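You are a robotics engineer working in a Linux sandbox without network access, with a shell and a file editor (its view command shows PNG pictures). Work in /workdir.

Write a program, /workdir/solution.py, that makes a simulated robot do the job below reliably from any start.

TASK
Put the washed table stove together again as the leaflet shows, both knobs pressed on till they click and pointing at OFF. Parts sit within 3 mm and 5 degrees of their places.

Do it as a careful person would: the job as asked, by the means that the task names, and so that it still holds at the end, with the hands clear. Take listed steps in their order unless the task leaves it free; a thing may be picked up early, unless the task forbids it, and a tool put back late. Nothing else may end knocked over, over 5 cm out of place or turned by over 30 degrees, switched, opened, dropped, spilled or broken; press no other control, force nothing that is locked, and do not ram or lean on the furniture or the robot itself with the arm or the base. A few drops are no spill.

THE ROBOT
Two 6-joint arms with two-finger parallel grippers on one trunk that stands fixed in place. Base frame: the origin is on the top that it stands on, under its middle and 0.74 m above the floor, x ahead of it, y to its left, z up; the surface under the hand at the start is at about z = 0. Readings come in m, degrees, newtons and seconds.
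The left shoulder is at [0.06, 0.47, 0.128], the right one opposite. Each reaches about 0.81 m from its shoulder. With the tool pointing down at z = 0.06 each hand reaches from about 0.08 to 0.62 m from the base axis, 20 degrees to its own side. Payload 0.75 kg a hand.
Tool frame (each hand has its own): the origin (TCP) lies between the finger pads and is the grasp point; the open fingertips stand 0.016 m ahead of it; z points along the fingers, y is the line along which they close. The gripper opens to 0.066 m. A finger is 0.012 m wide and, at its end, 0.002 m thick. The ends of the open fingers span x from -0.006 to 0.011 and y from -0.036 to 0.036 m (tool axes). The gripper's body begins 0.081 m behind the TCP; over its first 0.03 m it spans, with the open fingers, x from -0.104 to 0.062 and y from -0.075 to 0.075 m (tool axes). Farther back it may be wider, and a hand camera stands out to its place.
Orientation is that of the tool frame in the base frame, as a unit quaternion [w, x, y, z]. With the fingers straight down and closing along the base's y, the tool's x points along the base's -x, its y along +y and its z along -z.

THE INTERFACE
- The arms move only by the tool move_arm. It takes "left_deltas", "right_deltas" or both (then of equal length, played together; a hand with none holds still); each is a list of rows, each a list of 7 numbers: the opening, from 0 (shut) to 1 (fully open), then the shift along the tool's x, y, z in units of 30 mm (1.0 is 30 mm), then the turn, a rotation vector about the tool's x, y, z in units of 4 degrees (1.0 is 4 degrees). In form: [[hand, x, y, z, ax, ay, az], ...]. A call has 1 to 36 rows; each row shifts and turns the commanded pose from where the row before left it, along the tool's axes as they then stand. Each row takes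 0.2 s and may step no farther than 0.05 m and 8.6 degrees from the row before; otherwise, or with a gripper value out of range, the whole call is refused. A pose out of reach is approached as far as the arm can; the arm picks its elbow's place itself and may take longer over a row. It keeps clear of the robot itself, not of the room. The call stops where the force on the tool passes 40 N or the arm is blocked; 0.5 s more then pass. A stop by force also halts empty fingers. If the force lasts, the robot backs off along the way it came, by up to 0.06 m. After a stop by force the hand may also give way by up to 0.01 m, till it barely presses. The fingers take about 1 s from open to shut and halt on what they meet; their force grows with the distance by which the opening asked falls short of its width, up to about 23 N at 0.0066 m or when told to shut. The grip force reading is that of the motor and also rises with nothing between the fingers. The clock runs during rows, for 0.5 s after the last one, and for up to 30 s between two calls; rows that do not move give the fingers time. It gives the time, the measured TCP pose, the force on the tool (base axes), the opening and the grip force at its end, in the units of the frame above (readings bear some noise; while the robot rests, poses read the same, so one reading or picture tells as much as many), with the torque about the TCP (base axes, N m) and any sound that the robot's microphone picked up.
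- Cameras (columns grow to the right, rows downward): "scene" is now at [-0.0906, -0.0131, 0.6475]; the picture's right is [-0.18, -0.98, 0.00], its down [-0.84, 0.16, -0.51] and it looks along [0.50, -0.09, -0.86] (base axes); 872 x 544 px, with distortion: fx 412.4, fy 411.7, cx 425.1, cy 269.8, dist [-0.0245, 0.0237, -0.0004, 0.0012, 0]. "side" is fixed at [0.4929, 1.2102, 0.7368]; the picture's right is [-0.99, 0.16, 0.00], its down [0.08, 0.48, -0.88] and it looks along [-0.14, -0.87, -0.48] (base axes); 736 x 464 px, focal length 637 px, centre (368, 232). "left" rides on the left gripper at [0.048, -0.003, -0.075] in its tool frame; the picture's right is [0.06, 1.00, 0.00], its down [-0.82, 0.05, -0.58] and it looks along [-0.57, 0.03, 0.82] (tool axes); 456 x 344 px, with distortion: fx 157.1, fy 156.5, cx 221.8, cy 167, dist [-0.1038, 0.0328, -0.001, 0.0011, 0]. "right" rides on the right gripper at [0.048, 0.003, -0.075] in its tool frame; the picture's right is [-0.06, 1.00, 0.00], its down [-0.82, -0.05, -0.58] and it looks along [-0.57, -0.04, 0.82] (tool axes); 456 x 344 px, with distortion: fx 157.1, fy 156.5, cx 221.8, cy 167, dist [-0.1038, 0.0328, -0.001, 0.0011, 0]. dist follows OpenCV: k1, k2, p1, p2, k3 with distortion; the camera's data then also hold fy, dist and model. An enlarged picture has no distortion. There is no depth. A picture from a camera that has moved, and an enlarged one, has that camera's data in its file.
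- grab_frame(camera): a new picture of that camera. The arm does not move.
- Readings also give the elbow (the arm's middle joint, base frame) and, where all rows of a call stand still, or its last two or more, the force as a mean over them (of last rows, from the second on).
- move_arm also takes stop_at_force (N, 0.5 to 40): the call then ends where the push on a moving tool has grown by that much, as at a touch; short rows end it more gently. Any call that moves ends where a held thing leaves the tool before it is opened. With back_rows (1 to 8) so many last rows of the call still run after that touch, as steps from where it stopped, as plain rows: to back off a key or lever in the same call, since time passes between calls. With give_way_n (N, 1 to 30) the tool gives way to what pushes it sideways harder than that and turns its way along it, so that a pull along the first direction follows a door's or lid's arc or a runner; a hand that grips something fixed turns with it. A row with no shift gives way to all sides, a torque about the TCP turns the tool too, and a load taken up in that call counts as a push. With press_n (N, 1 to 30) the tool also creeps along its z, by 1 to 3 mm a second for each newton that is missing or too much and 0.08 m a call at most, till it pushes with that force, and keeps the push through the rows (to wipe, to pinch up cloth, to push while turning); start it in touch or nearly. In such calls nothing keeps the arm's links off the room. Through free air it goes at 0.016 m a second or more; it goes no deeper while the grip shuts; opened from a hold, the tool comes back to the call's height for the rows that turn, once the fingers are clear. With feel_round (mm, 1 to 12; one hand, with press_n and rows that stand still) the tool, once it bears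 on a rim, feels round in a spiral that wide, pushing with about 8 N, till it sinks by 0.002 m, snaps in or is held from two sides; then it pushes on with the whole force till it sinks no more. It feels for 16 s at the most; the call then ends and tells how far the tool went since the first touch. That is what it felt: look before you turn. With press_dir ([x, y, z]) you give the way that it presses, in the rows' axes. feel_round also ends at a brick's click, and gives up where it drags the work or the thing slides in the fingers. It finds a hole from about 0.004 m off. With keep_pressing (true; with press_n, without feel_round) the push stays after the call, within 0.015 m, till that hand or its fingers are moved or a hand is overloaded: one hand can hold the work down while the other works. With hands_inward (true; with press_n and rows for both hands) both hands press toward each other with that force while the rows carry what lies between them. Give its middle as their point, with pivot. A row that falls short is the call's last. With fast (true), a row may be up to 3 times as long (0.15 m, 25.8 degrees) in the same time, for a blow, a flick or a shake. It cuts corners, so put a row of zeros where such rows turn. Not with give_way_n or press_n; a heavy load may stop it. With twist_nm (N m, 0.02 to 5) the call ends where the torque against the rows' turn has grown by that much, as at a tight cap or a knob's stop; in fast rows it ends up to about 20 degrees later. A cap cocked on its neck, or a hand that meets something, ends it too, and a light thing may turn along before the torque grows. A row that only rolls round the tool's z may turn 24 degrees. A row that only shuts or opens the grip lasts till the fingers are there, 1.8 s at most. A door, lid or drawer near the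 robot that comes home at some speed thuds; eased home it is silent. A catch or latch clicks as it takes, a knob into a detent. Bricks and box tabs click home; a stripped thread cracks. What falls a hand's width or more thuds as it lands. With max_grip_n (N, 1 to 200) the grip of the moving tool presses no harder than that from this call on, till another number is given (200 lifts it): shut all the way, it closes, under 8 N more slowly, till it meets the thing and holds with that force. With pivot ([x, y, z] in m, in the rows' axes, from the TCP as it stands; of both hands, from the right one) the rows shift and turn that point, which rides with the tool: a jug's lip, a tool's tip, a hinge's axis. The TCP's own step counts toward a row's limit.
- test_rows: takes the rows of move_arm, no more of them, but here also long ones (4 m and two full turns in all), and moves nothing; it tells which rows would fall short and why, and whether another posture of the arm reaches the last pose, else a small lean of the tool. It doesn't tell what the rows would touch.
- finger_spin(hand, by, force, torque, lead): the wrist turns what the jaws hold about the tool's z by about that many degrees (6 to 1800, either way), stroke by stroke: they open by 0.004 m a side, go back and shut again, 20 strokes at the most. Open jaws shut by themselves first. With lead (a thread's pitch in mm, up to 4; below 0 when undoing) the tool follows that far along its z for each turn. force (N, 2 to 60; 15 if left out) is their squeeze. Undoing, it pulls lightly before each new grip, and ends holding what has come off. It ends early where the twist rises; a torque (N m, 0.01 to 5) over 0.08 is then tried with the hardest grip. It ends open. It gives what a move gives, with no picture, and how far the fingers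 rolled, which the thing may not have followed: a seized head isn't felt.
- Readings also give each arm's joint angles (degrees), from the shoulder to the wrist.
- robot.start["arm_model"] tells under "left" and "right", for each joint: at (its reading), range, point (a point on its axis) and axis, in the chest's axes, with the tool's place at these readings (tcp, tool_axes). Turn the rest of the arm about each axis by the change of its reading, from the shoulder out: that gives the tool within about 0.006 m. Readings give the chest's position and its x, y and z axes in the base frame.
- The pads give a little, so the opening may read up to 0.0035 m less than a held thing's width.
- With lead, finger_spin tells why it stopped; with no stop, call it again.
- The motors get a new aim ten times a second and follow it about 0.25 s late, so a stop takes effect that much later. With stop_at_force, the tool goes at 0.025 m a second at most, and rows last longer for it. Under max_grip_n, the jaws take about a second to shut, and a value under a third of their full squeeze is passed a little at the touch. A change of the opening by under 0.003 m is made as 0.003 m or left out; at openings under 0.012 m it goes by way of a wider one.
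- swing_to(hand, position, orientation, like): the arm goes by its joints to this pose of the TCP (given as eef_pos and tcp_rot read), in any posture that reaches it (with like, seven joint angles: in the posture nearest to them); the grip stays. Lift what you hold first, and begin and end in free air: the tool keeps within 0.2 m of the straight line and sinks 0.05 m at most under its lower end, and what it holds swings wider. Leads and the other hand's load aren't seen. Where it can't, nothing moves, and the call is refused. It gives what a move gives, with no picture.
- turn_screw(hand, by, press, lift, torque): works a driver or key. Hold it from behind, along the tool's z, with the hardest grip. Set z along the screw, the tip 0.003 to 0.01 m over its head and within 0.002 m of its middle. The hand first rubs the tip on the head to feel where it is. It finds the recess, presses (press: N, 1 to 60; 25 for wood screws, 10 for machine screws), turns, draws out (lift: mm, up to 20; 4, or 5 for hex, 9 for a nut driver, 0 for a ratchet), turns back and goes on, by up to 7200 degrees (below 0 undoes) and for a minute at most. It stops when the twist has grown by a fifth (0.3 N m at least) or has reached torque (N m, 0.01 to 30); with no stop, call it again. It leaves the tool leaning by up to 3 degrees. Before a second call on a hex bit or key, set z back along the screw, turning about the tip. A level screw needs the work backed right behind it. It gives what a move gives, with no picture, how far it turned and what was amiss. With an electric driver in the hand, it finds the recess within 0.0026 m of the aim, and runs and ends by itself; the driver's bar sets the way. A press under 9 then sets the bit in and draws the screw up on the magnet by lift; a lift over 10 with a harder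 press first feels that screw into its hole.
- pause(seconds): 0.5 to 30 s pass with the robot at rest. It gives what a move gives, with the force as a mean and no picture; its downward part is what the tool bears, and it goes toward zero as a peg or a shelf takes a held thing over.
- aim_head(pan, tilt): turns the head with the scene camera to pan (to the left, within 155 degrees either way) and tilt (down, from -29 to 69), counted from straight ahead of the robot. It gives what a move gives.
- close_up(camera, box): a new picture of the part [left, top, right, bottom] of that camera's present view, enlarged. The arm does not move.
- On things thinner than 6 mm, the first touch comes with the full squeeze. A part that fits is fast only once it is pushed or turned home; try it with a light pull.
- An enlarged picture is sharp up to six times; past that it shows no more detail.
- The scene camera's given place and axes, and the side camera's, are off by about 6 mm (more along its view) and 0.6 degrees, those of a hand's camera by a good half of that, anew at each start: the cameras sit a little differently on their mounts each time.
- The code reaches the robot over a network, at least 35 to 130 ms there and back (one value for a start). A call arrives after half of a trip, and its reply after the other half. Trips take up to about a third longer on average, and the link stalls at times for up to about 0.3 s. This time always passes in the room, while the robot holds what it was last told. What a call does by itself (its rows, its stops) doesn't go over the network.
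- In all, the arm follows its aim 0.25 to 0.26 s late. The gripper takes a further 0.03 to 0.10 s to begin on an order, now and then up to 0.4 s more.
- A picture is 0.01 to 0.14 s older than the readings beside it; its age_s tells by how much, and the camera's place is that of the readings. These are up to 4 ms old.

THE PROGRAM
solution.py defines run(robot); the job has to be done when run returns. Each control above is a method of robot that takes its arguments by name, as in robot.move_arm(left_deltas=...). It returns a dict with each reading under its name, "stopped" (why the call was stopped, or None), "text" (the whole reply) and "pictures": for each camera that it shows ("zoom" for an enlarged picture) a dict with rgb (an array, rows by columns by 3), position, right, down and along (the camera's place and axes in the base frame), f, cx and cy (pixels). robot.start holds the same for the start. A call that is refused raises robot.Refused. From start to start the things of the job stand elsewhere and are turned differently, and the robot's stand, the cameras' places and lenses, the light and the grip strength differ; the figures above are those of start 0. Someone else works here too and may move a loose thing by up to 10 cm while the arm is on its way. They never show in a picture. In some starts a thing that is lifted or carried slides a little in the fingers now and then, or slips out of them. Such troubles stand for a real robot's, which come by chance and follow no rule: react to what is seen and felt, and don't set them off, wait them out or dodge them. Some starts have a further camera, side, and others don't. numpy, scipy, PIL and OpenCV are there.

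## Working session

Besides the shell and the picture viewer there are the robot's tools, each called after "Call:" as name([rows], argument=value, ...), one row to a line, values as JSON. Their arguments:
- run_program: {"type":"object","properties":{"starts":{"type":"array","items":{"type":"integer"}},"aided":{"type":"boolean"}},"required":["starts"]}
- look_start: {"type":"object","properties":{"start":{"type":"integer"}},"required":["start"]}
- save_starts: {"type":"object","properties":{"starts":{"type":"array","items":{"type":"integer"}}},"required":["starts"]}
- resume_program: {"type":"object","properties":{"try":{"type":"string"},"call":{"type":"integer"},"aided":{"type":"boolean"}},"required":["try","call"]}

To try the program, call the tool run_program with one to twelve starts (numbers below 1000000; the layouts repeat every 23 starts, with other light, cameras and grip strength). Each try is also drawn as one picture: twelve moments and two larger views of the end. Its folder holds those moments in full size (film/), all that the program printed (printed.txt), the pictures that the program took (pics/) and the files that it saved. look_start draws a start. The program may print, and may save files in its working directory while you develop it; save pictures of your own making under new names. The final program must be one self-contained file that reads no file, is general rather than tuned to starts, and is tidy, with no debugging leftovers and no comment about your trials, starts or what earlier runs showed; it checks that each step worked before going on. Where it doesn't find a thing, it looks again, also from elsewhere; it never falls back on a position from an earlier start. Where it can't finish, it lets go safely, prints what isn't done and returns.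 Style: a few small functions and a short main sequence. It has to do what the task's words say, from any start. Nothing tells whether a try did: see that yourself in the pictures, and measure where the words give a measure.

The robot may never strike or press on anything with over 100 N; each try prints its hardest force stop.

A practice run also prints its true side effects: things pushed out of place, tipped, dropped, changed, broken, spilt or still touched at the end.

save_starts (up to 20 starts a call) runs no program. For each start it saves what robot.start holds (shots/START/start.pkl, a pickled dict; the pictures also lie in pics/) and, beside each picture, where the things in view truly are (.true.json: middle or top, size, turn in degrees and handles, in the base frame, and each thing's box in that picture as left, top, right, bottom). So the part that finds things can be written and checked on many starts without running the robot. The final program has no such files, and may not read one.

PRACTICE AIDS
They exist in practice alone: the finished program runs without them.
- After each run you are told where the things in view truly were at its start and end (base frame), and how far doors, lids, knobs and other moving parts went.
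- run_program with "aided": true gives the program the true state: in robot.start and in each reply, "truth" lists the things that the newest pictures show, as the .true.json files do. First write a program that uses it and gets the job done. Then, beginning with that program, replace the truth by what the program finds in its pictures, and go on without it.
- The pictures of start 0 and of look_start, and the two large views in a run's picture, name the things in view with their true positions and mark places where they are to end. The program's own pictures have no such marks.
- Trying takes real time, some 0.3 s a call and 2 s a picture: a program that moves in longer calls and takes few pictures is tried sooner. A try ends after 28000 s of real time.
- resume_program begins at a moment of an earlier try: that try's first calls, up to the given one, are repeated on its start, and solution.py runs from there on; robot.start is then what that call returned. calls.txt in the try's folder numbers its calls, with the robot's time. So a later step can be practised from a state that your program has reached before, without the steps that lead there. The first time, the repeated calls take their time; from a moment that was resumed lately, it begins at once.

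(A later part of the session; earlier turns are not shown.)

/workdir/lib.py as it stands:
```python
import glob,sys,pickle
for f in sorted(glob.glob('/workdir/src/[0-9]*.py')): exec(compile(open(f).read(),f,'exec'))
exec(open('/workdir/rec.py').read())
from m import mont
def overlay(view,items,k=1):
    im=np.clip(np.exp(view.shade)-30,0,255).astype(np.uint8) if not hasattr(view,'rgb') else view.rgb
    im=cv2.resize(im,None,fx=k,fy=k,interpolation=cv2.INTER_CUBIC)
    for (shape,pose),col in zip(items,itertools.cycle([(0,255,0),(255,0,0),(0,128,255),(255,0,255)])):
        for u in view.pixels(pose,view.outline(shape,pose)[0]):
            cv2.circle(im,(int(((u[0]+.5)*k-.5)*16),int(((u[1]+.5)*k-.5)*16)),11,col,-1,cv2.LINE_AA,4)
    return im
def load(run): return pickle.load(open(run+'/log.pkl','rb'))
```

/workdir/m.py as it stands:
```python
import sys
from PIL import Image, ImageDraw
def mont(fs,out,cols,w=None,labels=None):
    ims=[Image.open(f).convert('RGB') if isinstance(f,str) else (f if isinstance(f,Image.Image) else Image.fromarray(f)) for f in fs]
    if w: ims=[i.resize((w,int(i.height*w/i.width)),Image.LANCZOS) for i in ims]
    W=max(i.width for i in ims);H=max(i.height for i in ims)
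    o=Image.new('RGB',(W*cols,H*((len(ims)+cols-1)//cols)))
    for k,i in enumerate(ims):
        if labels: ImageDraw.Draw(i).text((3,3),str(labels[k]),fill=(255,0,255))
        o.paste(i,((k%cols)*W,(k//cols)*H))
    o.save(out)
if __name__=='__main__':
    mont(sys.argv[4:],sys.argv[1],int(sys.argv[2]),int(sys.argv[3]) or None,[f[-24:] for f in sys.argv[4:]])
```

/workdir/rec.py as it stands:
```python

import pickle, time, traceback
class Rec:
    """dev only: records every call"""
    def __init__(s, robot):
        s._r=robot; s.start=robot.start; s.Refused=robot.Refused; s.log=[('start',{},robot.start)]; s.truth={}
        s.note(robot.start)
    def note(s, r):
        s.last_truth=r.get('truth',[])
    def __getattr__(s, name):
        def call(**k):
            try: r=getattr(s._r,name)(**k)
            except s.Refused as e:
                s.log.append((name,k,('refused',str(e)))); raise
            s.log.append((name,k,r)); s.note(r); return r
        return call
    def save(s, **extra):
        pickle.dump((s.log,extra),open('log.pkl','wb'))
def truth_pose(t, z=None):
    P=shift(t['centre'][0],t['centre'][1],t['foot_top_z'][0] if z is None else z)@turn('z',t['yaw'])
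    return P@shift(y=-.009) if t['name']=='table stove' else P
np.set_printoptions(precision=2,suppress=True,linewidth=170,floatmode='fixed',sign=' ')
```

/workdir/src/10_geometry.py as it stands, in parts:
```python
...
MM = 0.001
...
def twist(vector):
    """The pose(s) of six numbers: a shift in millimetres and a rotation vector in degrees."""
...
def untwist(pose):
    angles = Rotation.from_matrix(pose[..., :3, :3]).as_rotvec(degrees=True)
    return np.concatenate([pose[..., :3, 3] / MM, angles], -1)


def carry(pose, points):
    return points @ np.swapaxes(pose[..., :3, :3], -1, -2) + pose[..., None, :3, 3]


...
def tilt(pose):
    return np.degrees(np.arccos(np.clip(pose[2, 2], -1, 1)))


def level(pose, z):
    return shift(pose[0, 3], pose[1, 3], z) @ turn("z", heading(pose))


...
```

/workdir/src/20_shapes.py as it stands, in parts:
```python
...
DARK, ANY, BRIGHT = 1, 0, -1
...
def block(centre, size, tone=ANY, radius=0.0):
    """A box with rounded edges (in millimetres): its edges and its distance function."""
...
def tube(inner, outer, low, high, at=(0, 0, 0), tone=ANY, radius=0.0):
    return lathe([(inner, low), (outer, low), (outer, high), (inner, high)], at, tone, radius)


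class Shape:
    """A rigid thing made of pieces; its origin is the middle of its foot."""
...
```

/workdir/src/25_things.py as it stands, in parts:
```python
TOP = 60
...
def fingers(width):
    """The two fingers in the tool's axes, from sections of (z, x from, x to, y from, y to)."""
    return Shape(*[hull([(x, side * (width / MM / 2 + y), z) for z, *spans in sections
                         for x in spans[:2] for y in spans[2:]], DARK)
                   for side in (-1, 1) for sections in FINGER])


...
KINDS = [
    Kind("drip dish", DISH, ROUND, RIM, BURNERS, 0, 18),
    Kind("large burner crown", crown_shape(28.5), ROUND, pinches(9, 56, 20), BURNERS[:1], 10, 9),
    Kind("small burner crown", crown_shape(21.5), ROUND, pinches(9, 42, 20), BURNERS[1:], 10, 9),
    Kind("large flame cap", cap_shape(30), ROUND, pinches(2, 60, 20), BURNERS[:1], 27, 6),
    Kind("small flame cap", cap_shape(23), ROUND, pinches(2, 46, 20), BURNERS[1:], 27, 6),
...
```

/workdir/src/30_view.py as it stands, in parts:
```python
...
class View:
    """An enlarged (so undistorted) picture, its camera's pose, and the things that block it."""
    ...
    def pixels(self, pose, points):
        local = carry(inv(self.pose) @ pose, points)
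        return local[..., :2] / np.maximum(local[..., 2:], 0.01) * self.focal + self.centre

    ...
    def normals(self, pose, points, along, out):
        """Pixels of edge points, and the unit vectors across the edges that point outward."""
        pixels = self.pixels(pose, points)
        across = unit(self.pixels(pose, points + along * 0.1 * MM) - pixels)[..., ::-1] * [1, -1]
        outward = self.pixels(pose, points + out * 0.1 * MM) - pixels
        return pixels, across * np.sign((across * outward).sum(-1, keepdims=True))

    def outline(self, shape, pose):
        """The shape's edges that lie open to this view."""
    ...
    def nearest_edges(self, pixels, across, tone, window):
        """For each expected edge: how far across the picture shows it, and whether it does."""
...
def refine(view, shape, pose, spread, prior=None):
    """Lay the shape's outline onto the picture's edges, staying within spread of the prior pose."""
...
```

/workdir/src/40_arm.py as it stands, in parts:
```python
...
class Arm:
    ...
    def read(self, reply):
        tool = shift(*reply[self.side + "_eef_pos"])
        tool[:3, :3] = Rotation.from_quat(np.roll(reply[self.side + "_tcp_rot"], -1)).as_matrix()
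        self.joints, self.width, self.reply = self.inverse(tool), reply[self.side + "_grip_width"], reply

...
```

```bash
cd /workdir; grep -v '^$' runs/013_start3/printed.txt | awk '/==== stove knob/{f=1} f' | cut -c1-420 | grep -v '^left_\|^right_\|^chest\|^head'
```

```text
[79] ==== stove knob right 0.4473151376273167 True
[81]     move 11 [-0.88 -1.27  0.13] [-0.26  0.04 -0.08  0.18  0.37 -0.29] [-1  1 -1 -1 -1 -1]
[82]   fit stove knob 0.61 54 [-0.37 -1.84  0.71 -0.91  0.32  0.69] at [ 461.85 -468.12    0.71] -163.3
[83]     move 6 [ 2.35  0.20  1.60] [ 0.05 -0.07 -0.24 -0.06 -0.24 -0.13] [-1  1  1  1 -1 -1]
[84]   fit stove knob 0.53 45 [ 0.63  0.73  1.18 -0.20 -0.91 -0.34] at [ 461.46 -469.03    1.87] -163.6
[85]     move 3 [-0.24  1.31 -0.96] [ 0.13  0.08  0.09  0.14 -0.12  0.11] [-1  1  1  1 -1  1]
[86]     move 2 [-0.14 -0.11  1.54] [-0.06 -0.08 -0.21  0.11  0.45  0.07] [-1  1  1 -1 -1  1]
[87]     move 2 [ 0.34 -0.33 -1.15] [-0.09  0.26 -0.15  0.10  0.06  0.06] [-1  1  1 -1 -1  1]
[89]     move 4 [-2.52 -1.01 -3.64] [-0.01  0.21  0.47 -0.30 -0.15  0.04] [-1 -1 -1 -1  1  1]
[90]   fit stove knob 0.63 52 [ 0.84  1.63  0.85  0.22 -0.43  0.72] at [ 458.36 -471.98   31.11] -162.8
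[91]     move 4 [ 0.45  1.23 -0.41] [ 0.15 -0.04  0.13  0.05 -0.31  0.03] [-1 -1 -1  1  1  1]
[91] width 0.0338
[92]     move 16 [-1.39 -0.22  2.69] [ 0.14 -0.42  0.08  0.06  0.06  0.00] [ 1 -1 -1  1  1 -1]
[93]     move 2 [-0.12  0.11 -1.38] [-0.04  0.26 -0.10  0.14  0.13 -0.13] [-1  1  1  1 -1 -1]
[94]   fit stove knob 0.49 38 [-0.98 -0.10 -1.71  0.89  0.11 -0.20] at [221.12 -86.06  99.93] -87.2
[94]   fit stove 0.87 105 [ 0.58 -0.07 -0.24 -0.16 -0.07  0.05] at [301.47   9.71  -0.24] -87.0
[95]     move 1 [ 0.41  0.13 -0.24] [ 0.17 -0.07  0.14 -0.46 -0.29  0.38] [-1  1  1  1 -1 -1]
[96]   fit stove knob 0.49 38 [-0.80  0.26 -1.18  1.14  0.07 -0.84] at [222.61 -86.64  86.68] -87.9
[96]   fit stove 0.87 108 [ 0.27  0.07 -0.00 -0.23 -0.07  0.02] at [301.61  10.03  -0.00] -87.0
[97]     move 1 [ 0.22 -1.50 -2.02] [-0.17  0.05  0.34  0.14 -0.11 -0.09] [-1  1 -1  1  1 -1]
[98]     move 1 [ 0.12 -0.70  0.58] [-0.12  0.03 -0.16  0.13  0.40 -0.09] [ 1  1 -1 -1 -1  1]
[99]     move 1 [ 0.25  0.69  0.78] [-0.05  0.03 -0.20  0.13  0.08 -0.03] [ 1  1  1 -1 -1  1]
[100]     move 1 [ 0.15  0.46 -0.75] [ 0.14  0.01  0.13 -0.29 -0.33 -0.04] [ 1  1  1 -1 -1  1]
[101]     move 7 [-0.70  0.86  1.97] [ 0.12 -0.22 -0.07  0.04 -0.01 -0.11] [ 1  1  1 -1 -1  1]
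[101] down [-0.90  0.74 -2.25  0.11 -0.29 -0.22]
[102] press time: 181.1
right joints allow a turn about the tool's z of: [200.0, -140.0]
heard: snap
[104]     move 7 [ -2.47  -1.28 -16.39] [ 0.27  0.52  2.46 -0.05 -2.59  0.06] [ 1 -1 -1 -1  1  1]
[105]   fit stove knob 0.58 51 [-3.18  1.75 -2.09  5.30  4.00 -1.05] at [223.08 -83.76  66.91] -87.9
[105] rest [-3.18  1.75 -2.09  5.30  4.00 -1.05]
[106]     move 1 [ 1.06 -1.80 -1.01] [-0.22 -0.38  0.73 -0.02 -0.62  0.02] [-1  1 -1 -1  1  1]
[107]     move 16 [ -0.62  -3.03 -16.12] [-0.80 -1.45  4.64  0.19 -3.13 -0.87] [-1 -1 -1 -1  1  1]
[107] checkpoint
[107] ==== stove knob left 0.7528948116348253 True
[109]     move 13 [-0.11  0.80 -1.51] [ 0.10  0.10  0.11 -0.07 -0.02 -0.24] [ 1  1 -1 -1 -1 -1]
[110]   fit stove knob 0.74 64 [-2.01 -1.88 -0.07  0.14 -0.58 -0.38] at [591.50 346.70  -0.07] 79.6
[111]     move 6 [-0.15  0.08  0.49] [ 0.07 -0.00 -0.09 -0.18  0.16 -0.08] [-1  1  1  1 -1 -1]
[112]   fit stove knob 0.61 52 [-1.31 -0.04  1.15 -0.51  1.52 -0.45] at [ 591.30  345.39    1.07] 79.2
[113]     move 2 [ 0.28 -1.09 -0.52] [-0.20  0.06 -0.01  0.27 -0.16  0.22] [ 1 -1  1 -1 -1  1]
[114]     move 2 [-1.18 -0.46 -0.54] [-0.10 -0.20  0.47  0.09 -0.24  0.23] [ 1  1  1 -1 -1 -1]
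[115]     move 1 [ 0.59  0.30  1.96] [ 0.06 -0.25  0.09 -0.05 -0.14 -0.21] [ 1  1  1 -1 -1 -1]
[117]     move 4 [-0.98  0.29 -2.55] [ 0.04  0.19  0.14 -0.10  0.06 -0.24] [ 1 -1 -1 -1  1 -1]
[118]   fit stove knob 0.64 51 [-0.10  0.41  0.21  1.60 -0.02  0.38] at [ 589.71  345.65   30.74] 79.8
[119]     move 4 [-0.09  0.27 -3.10] [ 0.08  0.19  0.24 -0.15 -0.18  0.12] [ 1  1 -1  1  1  1]
[119] width 0.0338
[120]     move 26 [ 0.16 -1.71 -0.96] [-0.05  0.52 -0.53 -0.04  0.28 -0.23] [-1 -1  1  1 -1  1]
[121]     move 2 [-0.11  0.24  0.59] [-0.10 -0.31  0.31  0.20 -0.37 -0.21] [-1  1  1  1 -1  1]
[122]   fit stove knob 0.45 37 [ 3.79 -0.21 -1.07 -0.95 -5.73  0.85] at [ 211.82   95.03  102.52] -86.1
[122]   fit stove 0.82 97 [-0.40 -0.07 -0.10 -0.16  0.12 -0.02] at [301.43  10.69  -0.10] -87.0
[123]     move 2 [-0.40  1.07 -1.14] [ 0.18  0.17  0.02 -0.36  0.29  0.18] [-1  1 -1  1  1 -1]
[124]   fit stove knob 0.51 41 [ 0.24 -0.22 -0.14 -0.62 -0.87 -1.58] at [ 211.04  100.00   87.08] -88.5
[124]   fit stove 0.80 86 [-0.33 -0.29  0.08 -0.11  0.10  0.03] at [ 301.21   10.61    0.08] -87.0
[125]     move 1 [-0.20  0.23  0.09] [-0.05 -0.05  0.07  0.07 -0.01 -0.09] [-1  1 -1  1  1 -1]
[126]     move 1 [-0.13 -1.37  1.09] [-0.07 -0.03 -0.20 -0.03 -0.07  0.23] [-1  1  1 -1 -1  1]
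[127]     move 1 [ 0.06 -1.37 -0.11] [-0.07  0.15 -0.21  0.02 -0.08  0.15] [ 1  1  1 -1 -1 -1]
[128]     move 1 [-0.71  0.85 -0.82] [-0.09  0.03  0.15  0.07  0.09 -0.03] [ 1 -1  1 -1 -1 -1]
[129]     move 7 [  0.58   1.44  11.11] [ 0.10 -1.10 -0.62  0.10  1.36 -0.03] [ 1  1  1 -1 -1 -1]
[129] down [  2.76   0.63 -11.17  -0.20  -0.31  -0.16]
[130] press time: 232.9
left joints allow a turn about the tool's z of: [150.0, -190.0]
[132]     move 7 [ 1.51  2.16 -2.32] [ 0.28 -0.04  0.52  0.05 -0.23 -0.43] [ 1 -1 -1 -1  1 -1]
[133]   fit stove knob 0.22 19 [-5.01 -3.06 -4.69 -2.87 -1.00 -3.61] at [ 208.45  103.56   64.31] -90.6
[133] rest None
[134]     move 1 [ 0.73 -0.62  2.96] [ 0.06 -0.13 -0.41  0.01  0.24  0.07] [-1  1  1 -1 -1  1]
[135]     move 15 [-0.96 -0.73 -0.73] [-0.12 -0.01  0.17 -0.14  0.14 -0.26] [ 1 -1 -1 -1  1 -1]
```

```bash
cd /workdir; grep -v '^$' runs/013_start17/printed.txt | awk '/==== stove knob/{f=1} f' | cut -c1-200 | grep -v '^left_\|^right_\|^chest\|^head\| move '; grep 'down\|rest' runs/013_*/printed.txt; R=runs/013_start3; Q=runs/013_start17; python3 m.py v/a.png 3 608 $R/o0084.jpg $R/o0090.jpg $R/o0096.jpg $R/o0105.jpg $R/o0118.jpg $R/o0122.jpg $R/o0124.jpg $R/o0133.jpg $(ls $Q/o*.jpg | tail -1)
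```

```text
[80] ==== stove knob right 0.19345710231479335 True
[83]   fit stove knob 0.61 56 [-0.03  0.42  0.76 -0.32 -0.89  0.18] at [ 532.22 -332.36    0.76] -151.8
[85]   fit stove knob 0.44 38 [ 0.51 -0.09  0.73 -0.36 -0.38 -0.28] at [ 531.74 -332.52    1.50] -152.1
[91]   fit stove knob 0.73 57 [-0.02  0.59  0.66  2.13  0.27 -0.54] at [ 530.93 -332.70   32.80] -152.1
[92] width 0.034
[95]   fit stove knob 0.58 46 [-0.52 -0.07 -1.30 -1.19  0.11  1.26] at [ 200.79 -138.84  103.81] -88.7
[95]   fit stove 0.92 111 [ 0.51 -0.03 -0.02 -0.11 -0.12  0.06] at [287.47 -47.51  -0.02] -89.9
[97]   fit stove knob 0.52 40 [-0.94  0.21 -1.53  1.06  0.43 -0.72] at [ 202.02 -140.14   87.14] -90.4
[97]   fit stove 0.94 117 [ 0.67 -0.22 -0.08 -0.19 -0.05  0.05] at [287.28 -47.67  -0.08] -90.0
[102] down [-0.84  0.15 -2.49  0.01 -0.22  0.26]
[103] press time: 177.1
right joints allow a turn about the tool's z of: [190.0, -150.0]
heard: snap
[106]   fit stove knob 0.61 53 [-1.18  0.35 -2.85  2.50  0.41 -0.98] at [ 202.85 -138.82   66.15] -91.0
[106] rest [-1.18  0.35 -2.85  2.50  0.41 -0.98]
[108] checkpoint
[108] ==== stove knob left 0.6013338846603502 True
[111]   fit stove knob 0.78 76 [-1.06  0.22  3.44  0.52 -0.19 -0.34] at [ 499.08  397.08    3.44] -164.3
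[113]   fit stove knob 0.76 72 [-0.15 -0.37 -1.52  0.63 -0.10 -0.39] at [ 499.12  397.46    1.92] -164.7
[119]   fit stove knob 0.57 42 [-0.75  0.13 -1.07 -0.98  0.33 -0.03] at [ 498.62  397.44   30.03] -164.7
[120] width 0.0108
[123]   fit stove knob 0.64 48 [-0.18  2.45  1.17 -3.43  0.62 -0.04] at [ 206.35   44.32  105.97] -89.9
[123]   fit stove 0.53 51 [ 0.54  0.24  0.10 -0.03  0.04  0.07] at [287.74 -47.54   0.10] -89.9
[125]   fit stove knob 0.68 50 [-0.15 -0.18  0.38 -0.18  0.32  0.35] at [ 203.79   45.17   86.50] -89.9
[125]   fit stove 0.55 78 [ 0.84 -0.56  0.11  0.09  0.16  0.01] at [286.94 -47.84   0.11] -90.0
[130] down [ -0.02  -1.49 -14.36   1.04  -0.19   0.10]
[131] press time: 224.2
left joints allow a turn about the tool's z of: [240.0, -100.0]
[134]   fit stove knob 0.20 19 [ 3.06 -3.76  0.83  3.31 -1.63 -4.51] at [ 198.74   42.94   69.83] -94.6
[134] rest None
runs/013_start17/printed.txt:[48] down [ 0.05  0.23 -1.17  0.32 -0.24 -0.31]
runs/013_start17/printed.txt:[51] rest [ 0.16  0.13 -0.30  3.16 -1.69  0.00]
runs/013_start17/printed.txt:[75] down [ 0.28  0.30 -3.13  0.11 -0.42  0.12]
runs/013_start17/printed.txt:[78] rest [-1.01  1.17 -1.94  1.03 -1.07  0.00]
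runs/013_start17/printed.txt:[102] down [-0.84  0.15 -2.49  0.01 -0.22  0.26]
runs/013_start17/printed.txt:[106] rest [-1.18  0.35 -2.85  2.50  0.41 -0.98]
runs/013_start17/printed.txt:[130] down [ -0.02  -1.49 -14.36   1.04  -0.19   0.10]
runs/013_start17/printed.txt:[134] rest None
runs/013_start3/printed.txt:[48] down [-0.04  0.14  0.18  0.14  0.14  0.01]
runs/013_start3/printed.txt:[51] rest [-0.38 -0.07 -2.26  0.24 -1.79  0.00]
runs/013_start3/printed.txt:[74] down [-0.95 -0.38 -0.98 -0.13  0.15  0.05]
runs/013_start3/printed.txt:[77] rest [ 0.99  1.48 -2.84  0.27 -0.51  0.00]
runs/013_start3/printed.txt:[101] down [-0.90  0.74 -2.25  0.11 -0.29 -0.22]
runs/013_start3/printed.txt:[105] rest [-3.18  1.75 -2.09  5.30  4.00 -1.05]
runs/013_start3/printed.txt:[129] down [  2.76   0.63 -11.17  -0.20  -0.31  -0.16]
runs/013_start3/printed.txt:[133] rest None
```

View /workdir/v/a.png

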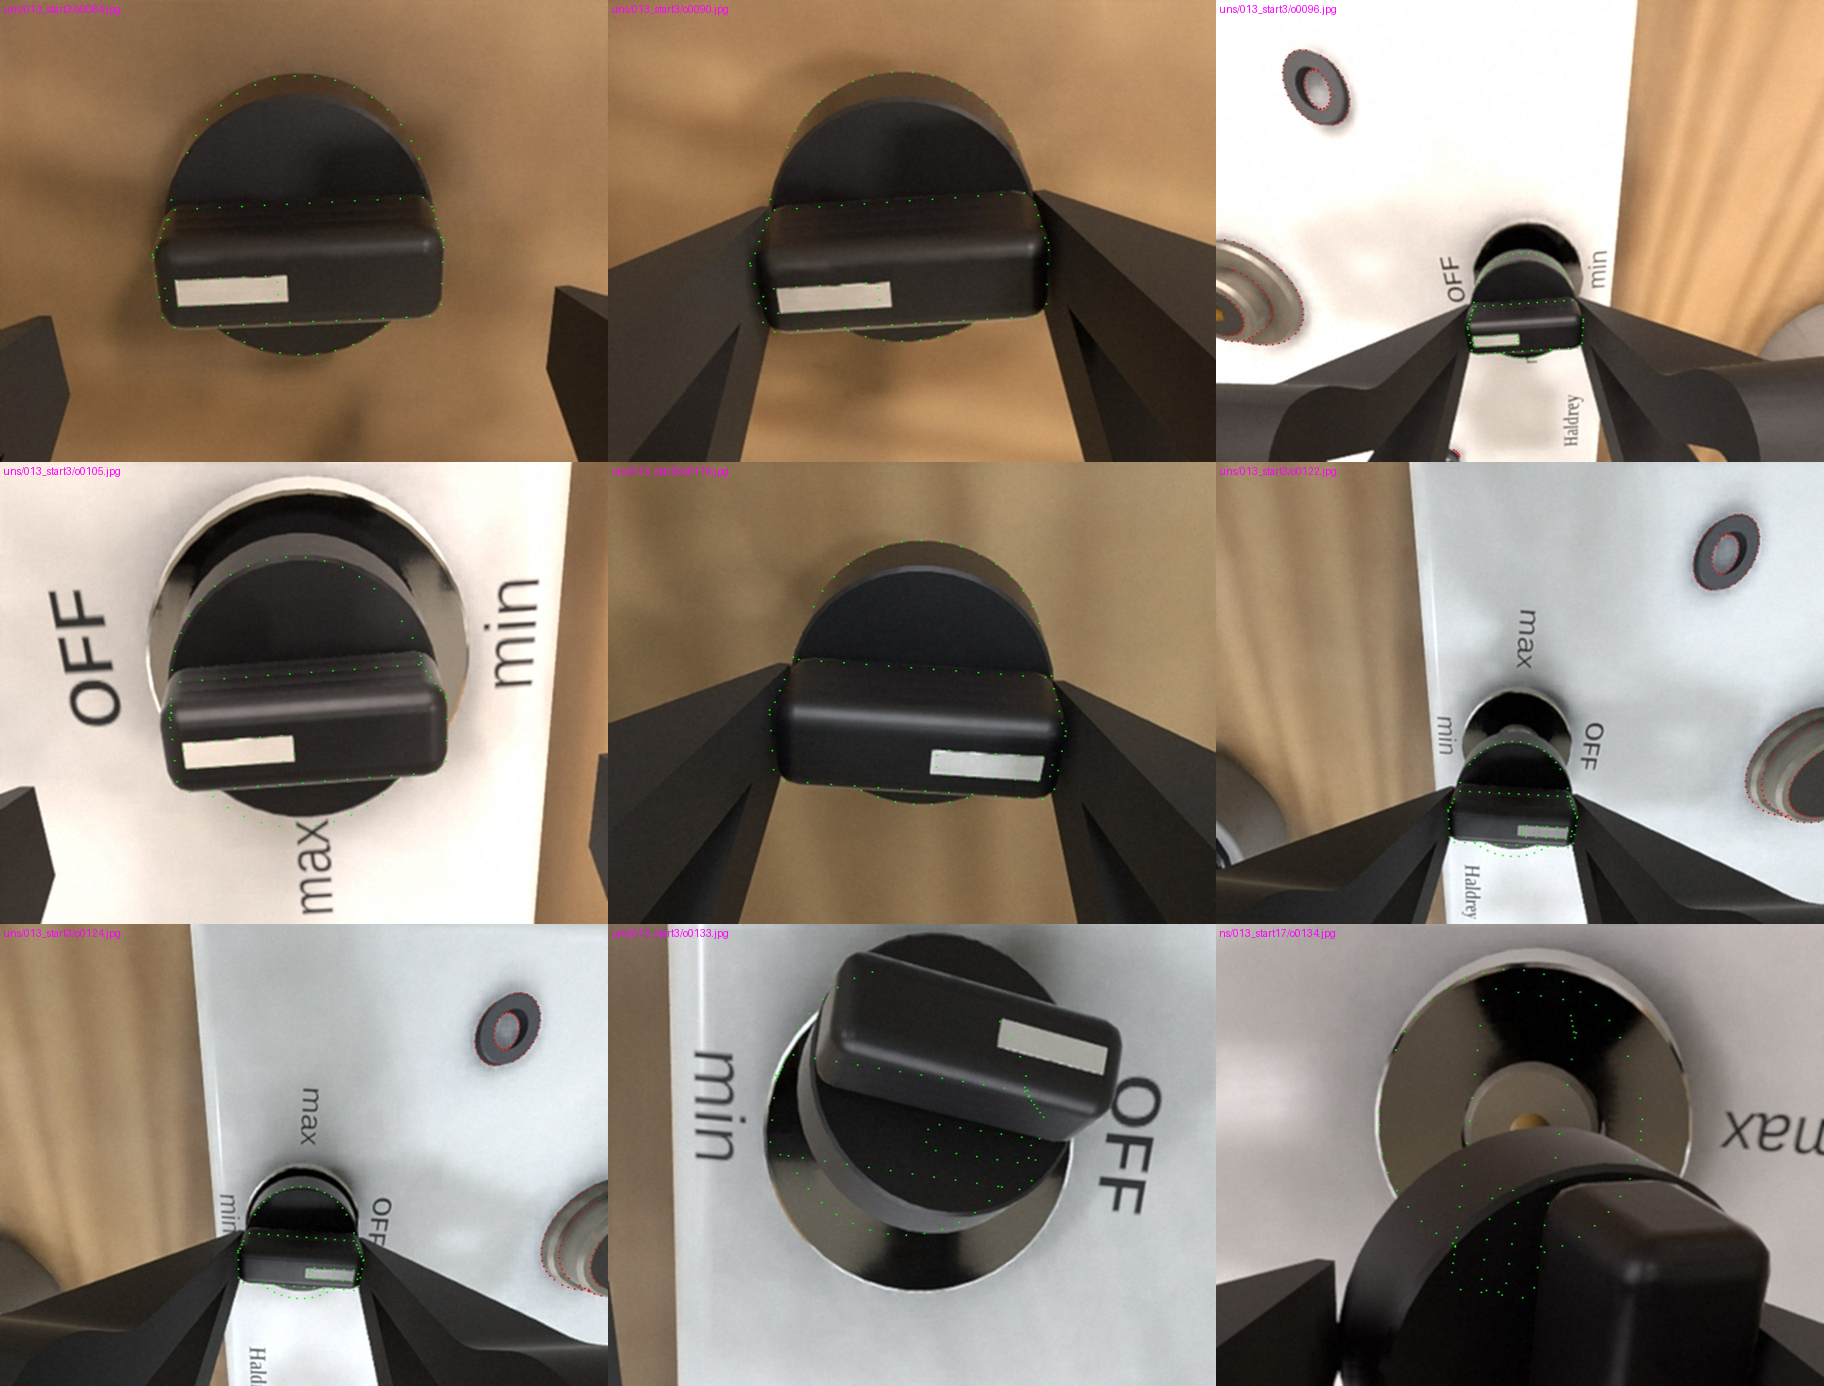

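```bash
cd /workdir; cat > ba3.py <<'E'
exec(open('lib.py').read())
def observations(runs,name):
    out=[]
    for run in runs:
        log,e=load(run)
        for n,nm,cam,prior,pose,share,count,spread in e['fits']:
            if nm!=name or share<.4 or log[n][0]!='close_up': continue
            side=log[n][1]['camera']
            if side=='scene': continue
            rep=[r for _,_,r in log[:n] if isinstance(r,dict) and side+'_grip_width' in r][-1]; w=rep[side+'_grip_width']
            st=[s for k,s in sorted(e['states'].items())][-1]; mount=st['arms'][side=='right']['mount']
            p=log[n][2]['pictures']['zoom']; v=View(p,cam,[(fingers(w),cam@inv(mount))]); v.rgb=p['rgb']; v.tag=(run[-10:],n)
            held=rep[side+'_gripper_force']>5
            kind=[k for k in KINDS if k.name==name][0]; z=None
            if not held: z=0 if pose[2,3]<.03 else (TOP+kind.height)*MM
            out.append((v,pose if held else level(pose,z),held))
    return out
def optimise(make,P,sig,obs,round_=True,its=7):
    keys=list(P); x0=np.array([P[k] for k in keys],float); x=x0.copy(); sg=np.array([sig.get(k,1.) for k in keys])
    mk=lambda x:make(**dict(zip(keys,x)))
    sp=lambda held:np.array([3,3,3,3,3,3*(not round_)] if held else [3,3,.6,.3,.3,3*(not round_)])+1e-3
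    poses=[o[1] for o in obs]
    for it in range(its):
        shape=mk(x); var=[mk(x+np.eye(len(x))[k]*.002) for k in range(len(x))]
        H=np.diag(sg**-2); g=-(x-x0)/sg**2; shares=[]
        for i,(v,prior,held) in enumerate(obs):
            m=refine(v,shape,poses[i],sp(held),prior); poses[i]=m.pose; shares.append(m.share)
            if held: continue
            eye=carry(inv(m.pose),v.pose[None,:3,3])[0]
            e=v.outline(shape,m.pose); px,ac=v.normals(m.pose,*e[:3]); win=[6,5,4,3,3,2,2][it]
            gaps,found=v.nearest_edges(px,ac,e[3],win); J=[]
            for s in var:
                q=v.pixels(m.pose,s.outline(eye)[0]); j=KDTree(q).query(px)[1]; d=((q[j]-px)*ac).sum(1)/.002; J.append(np.where(abs(d)<30,d,0))
            J=np.array(J).T; K=((v.pixels(m.pose@twist(np.eye(6)*.01),e[0])-px)*ac).sum(2).T/.01
            w=found/(1+(gaps/(win/3))**2)*.25; vec=untwist(inv(prior)@m.pose)
            A=K.T*w@K+np.diag(sp(held)**-2); B=J.T*w@K
            H+=J.T*w@J-B@inv(A)@B.T; g+=J.T@(w*gaps)-B@inv(A)@(K.T@(w*gaps)-vec/sp(held)**2)
        x=x+np.clip(np.linalg.solve(H,g),-.8,.8)
    print({k:f'{a:.2f}±{b:.2f}' for k,a,b in zip(keys,x,np.sqrt(np.diag(inv(H))))})
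    print(' shares',np.round(shares,2)); print(' dz',np.array([(p-o[1])[2,3]*1000 for p,o in zip(poses,obs)])); print(' tilt',np.array([tilt(p) for p in poses]))
    return mk(x),poses
def show(obs,shape,poses,idx,out='v/a.png'):
    mont([overlay(obs[i][0],[(shape,poses[i])],2) for i in idx],out,3,608)
E
cat > a23.py <<'E'
exec(open('ba3.py').read())
runs=['runs/013_start3','runs/013_start17']
def knob(r,h,w,l,H,rad,mw,m0,m1,rt):
    return Shape(tube(0,r,0,h,tone=DARK,radius=.3),tube(0,rt,h,h+.1),block((0,0,(h+H-4)/2),(w,l,H-h+4),DARK,rad),
       block((0,(m0+m1)/2,H+.1),(mw,m1-m0,.3),BRIGHT))
obs=observations(runs,'stove knob')
s,p=optimise(knob,dict(r=17.8,h=12,w=11,l=34.5,H=27.5,rad=2.5,mw=3.1,m0=2,m1=15.2,rt=17.3),dict(H=.3),obs,False)
show(obs,s,p,[0,1,2,5,6,7,12,16,17])
obs=observations(runs,'knob bezel')
mont([overlay(o[0],[],2) for o in obs if not o[2]][:6],'v/b.png',3,500)
E
python3 a23.py
```

```text
{'r': '18.10±0.06', 'h': '11.03±0.27', 'w': '11.29±0.15', 'l': '34.60±0.16', 'H': '27.67±0.22', 'rad': '3.00±0.29', 'mw': '3.24±0.09', 'm0': '1.40±0.10', 'm1': '14.71±0.11', 'rt': '18.04±0.04'}
 shares [ 0.88  0.85  0.87  0.76  0.75  0.14  0.90  0.86  0.88  0.78  0.71  0.87  0.83  0.88  0.81  0.74  0.45  0.94  0.91  0.82  0.57  0.57]
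 dz [ 0.40  1.28 -1.27 -0.18  0.80 -0.27 -0.44 -0.25 -1.33 -0.48 -0.07  0.04  0.36 -1.62 -1.39 -0.27 -0.59 -0.50 -0.43 -1.35  0.41 -0.09]
 tilt [ 0.17  0.04  0.71  0.65  0.54  0.06  0.13  0.12  0.82  1.15  5.45  0.17  0.10  0.59  0.96  0.47  0.20  0.03  0.16  0.49  8.88  4.79]
```

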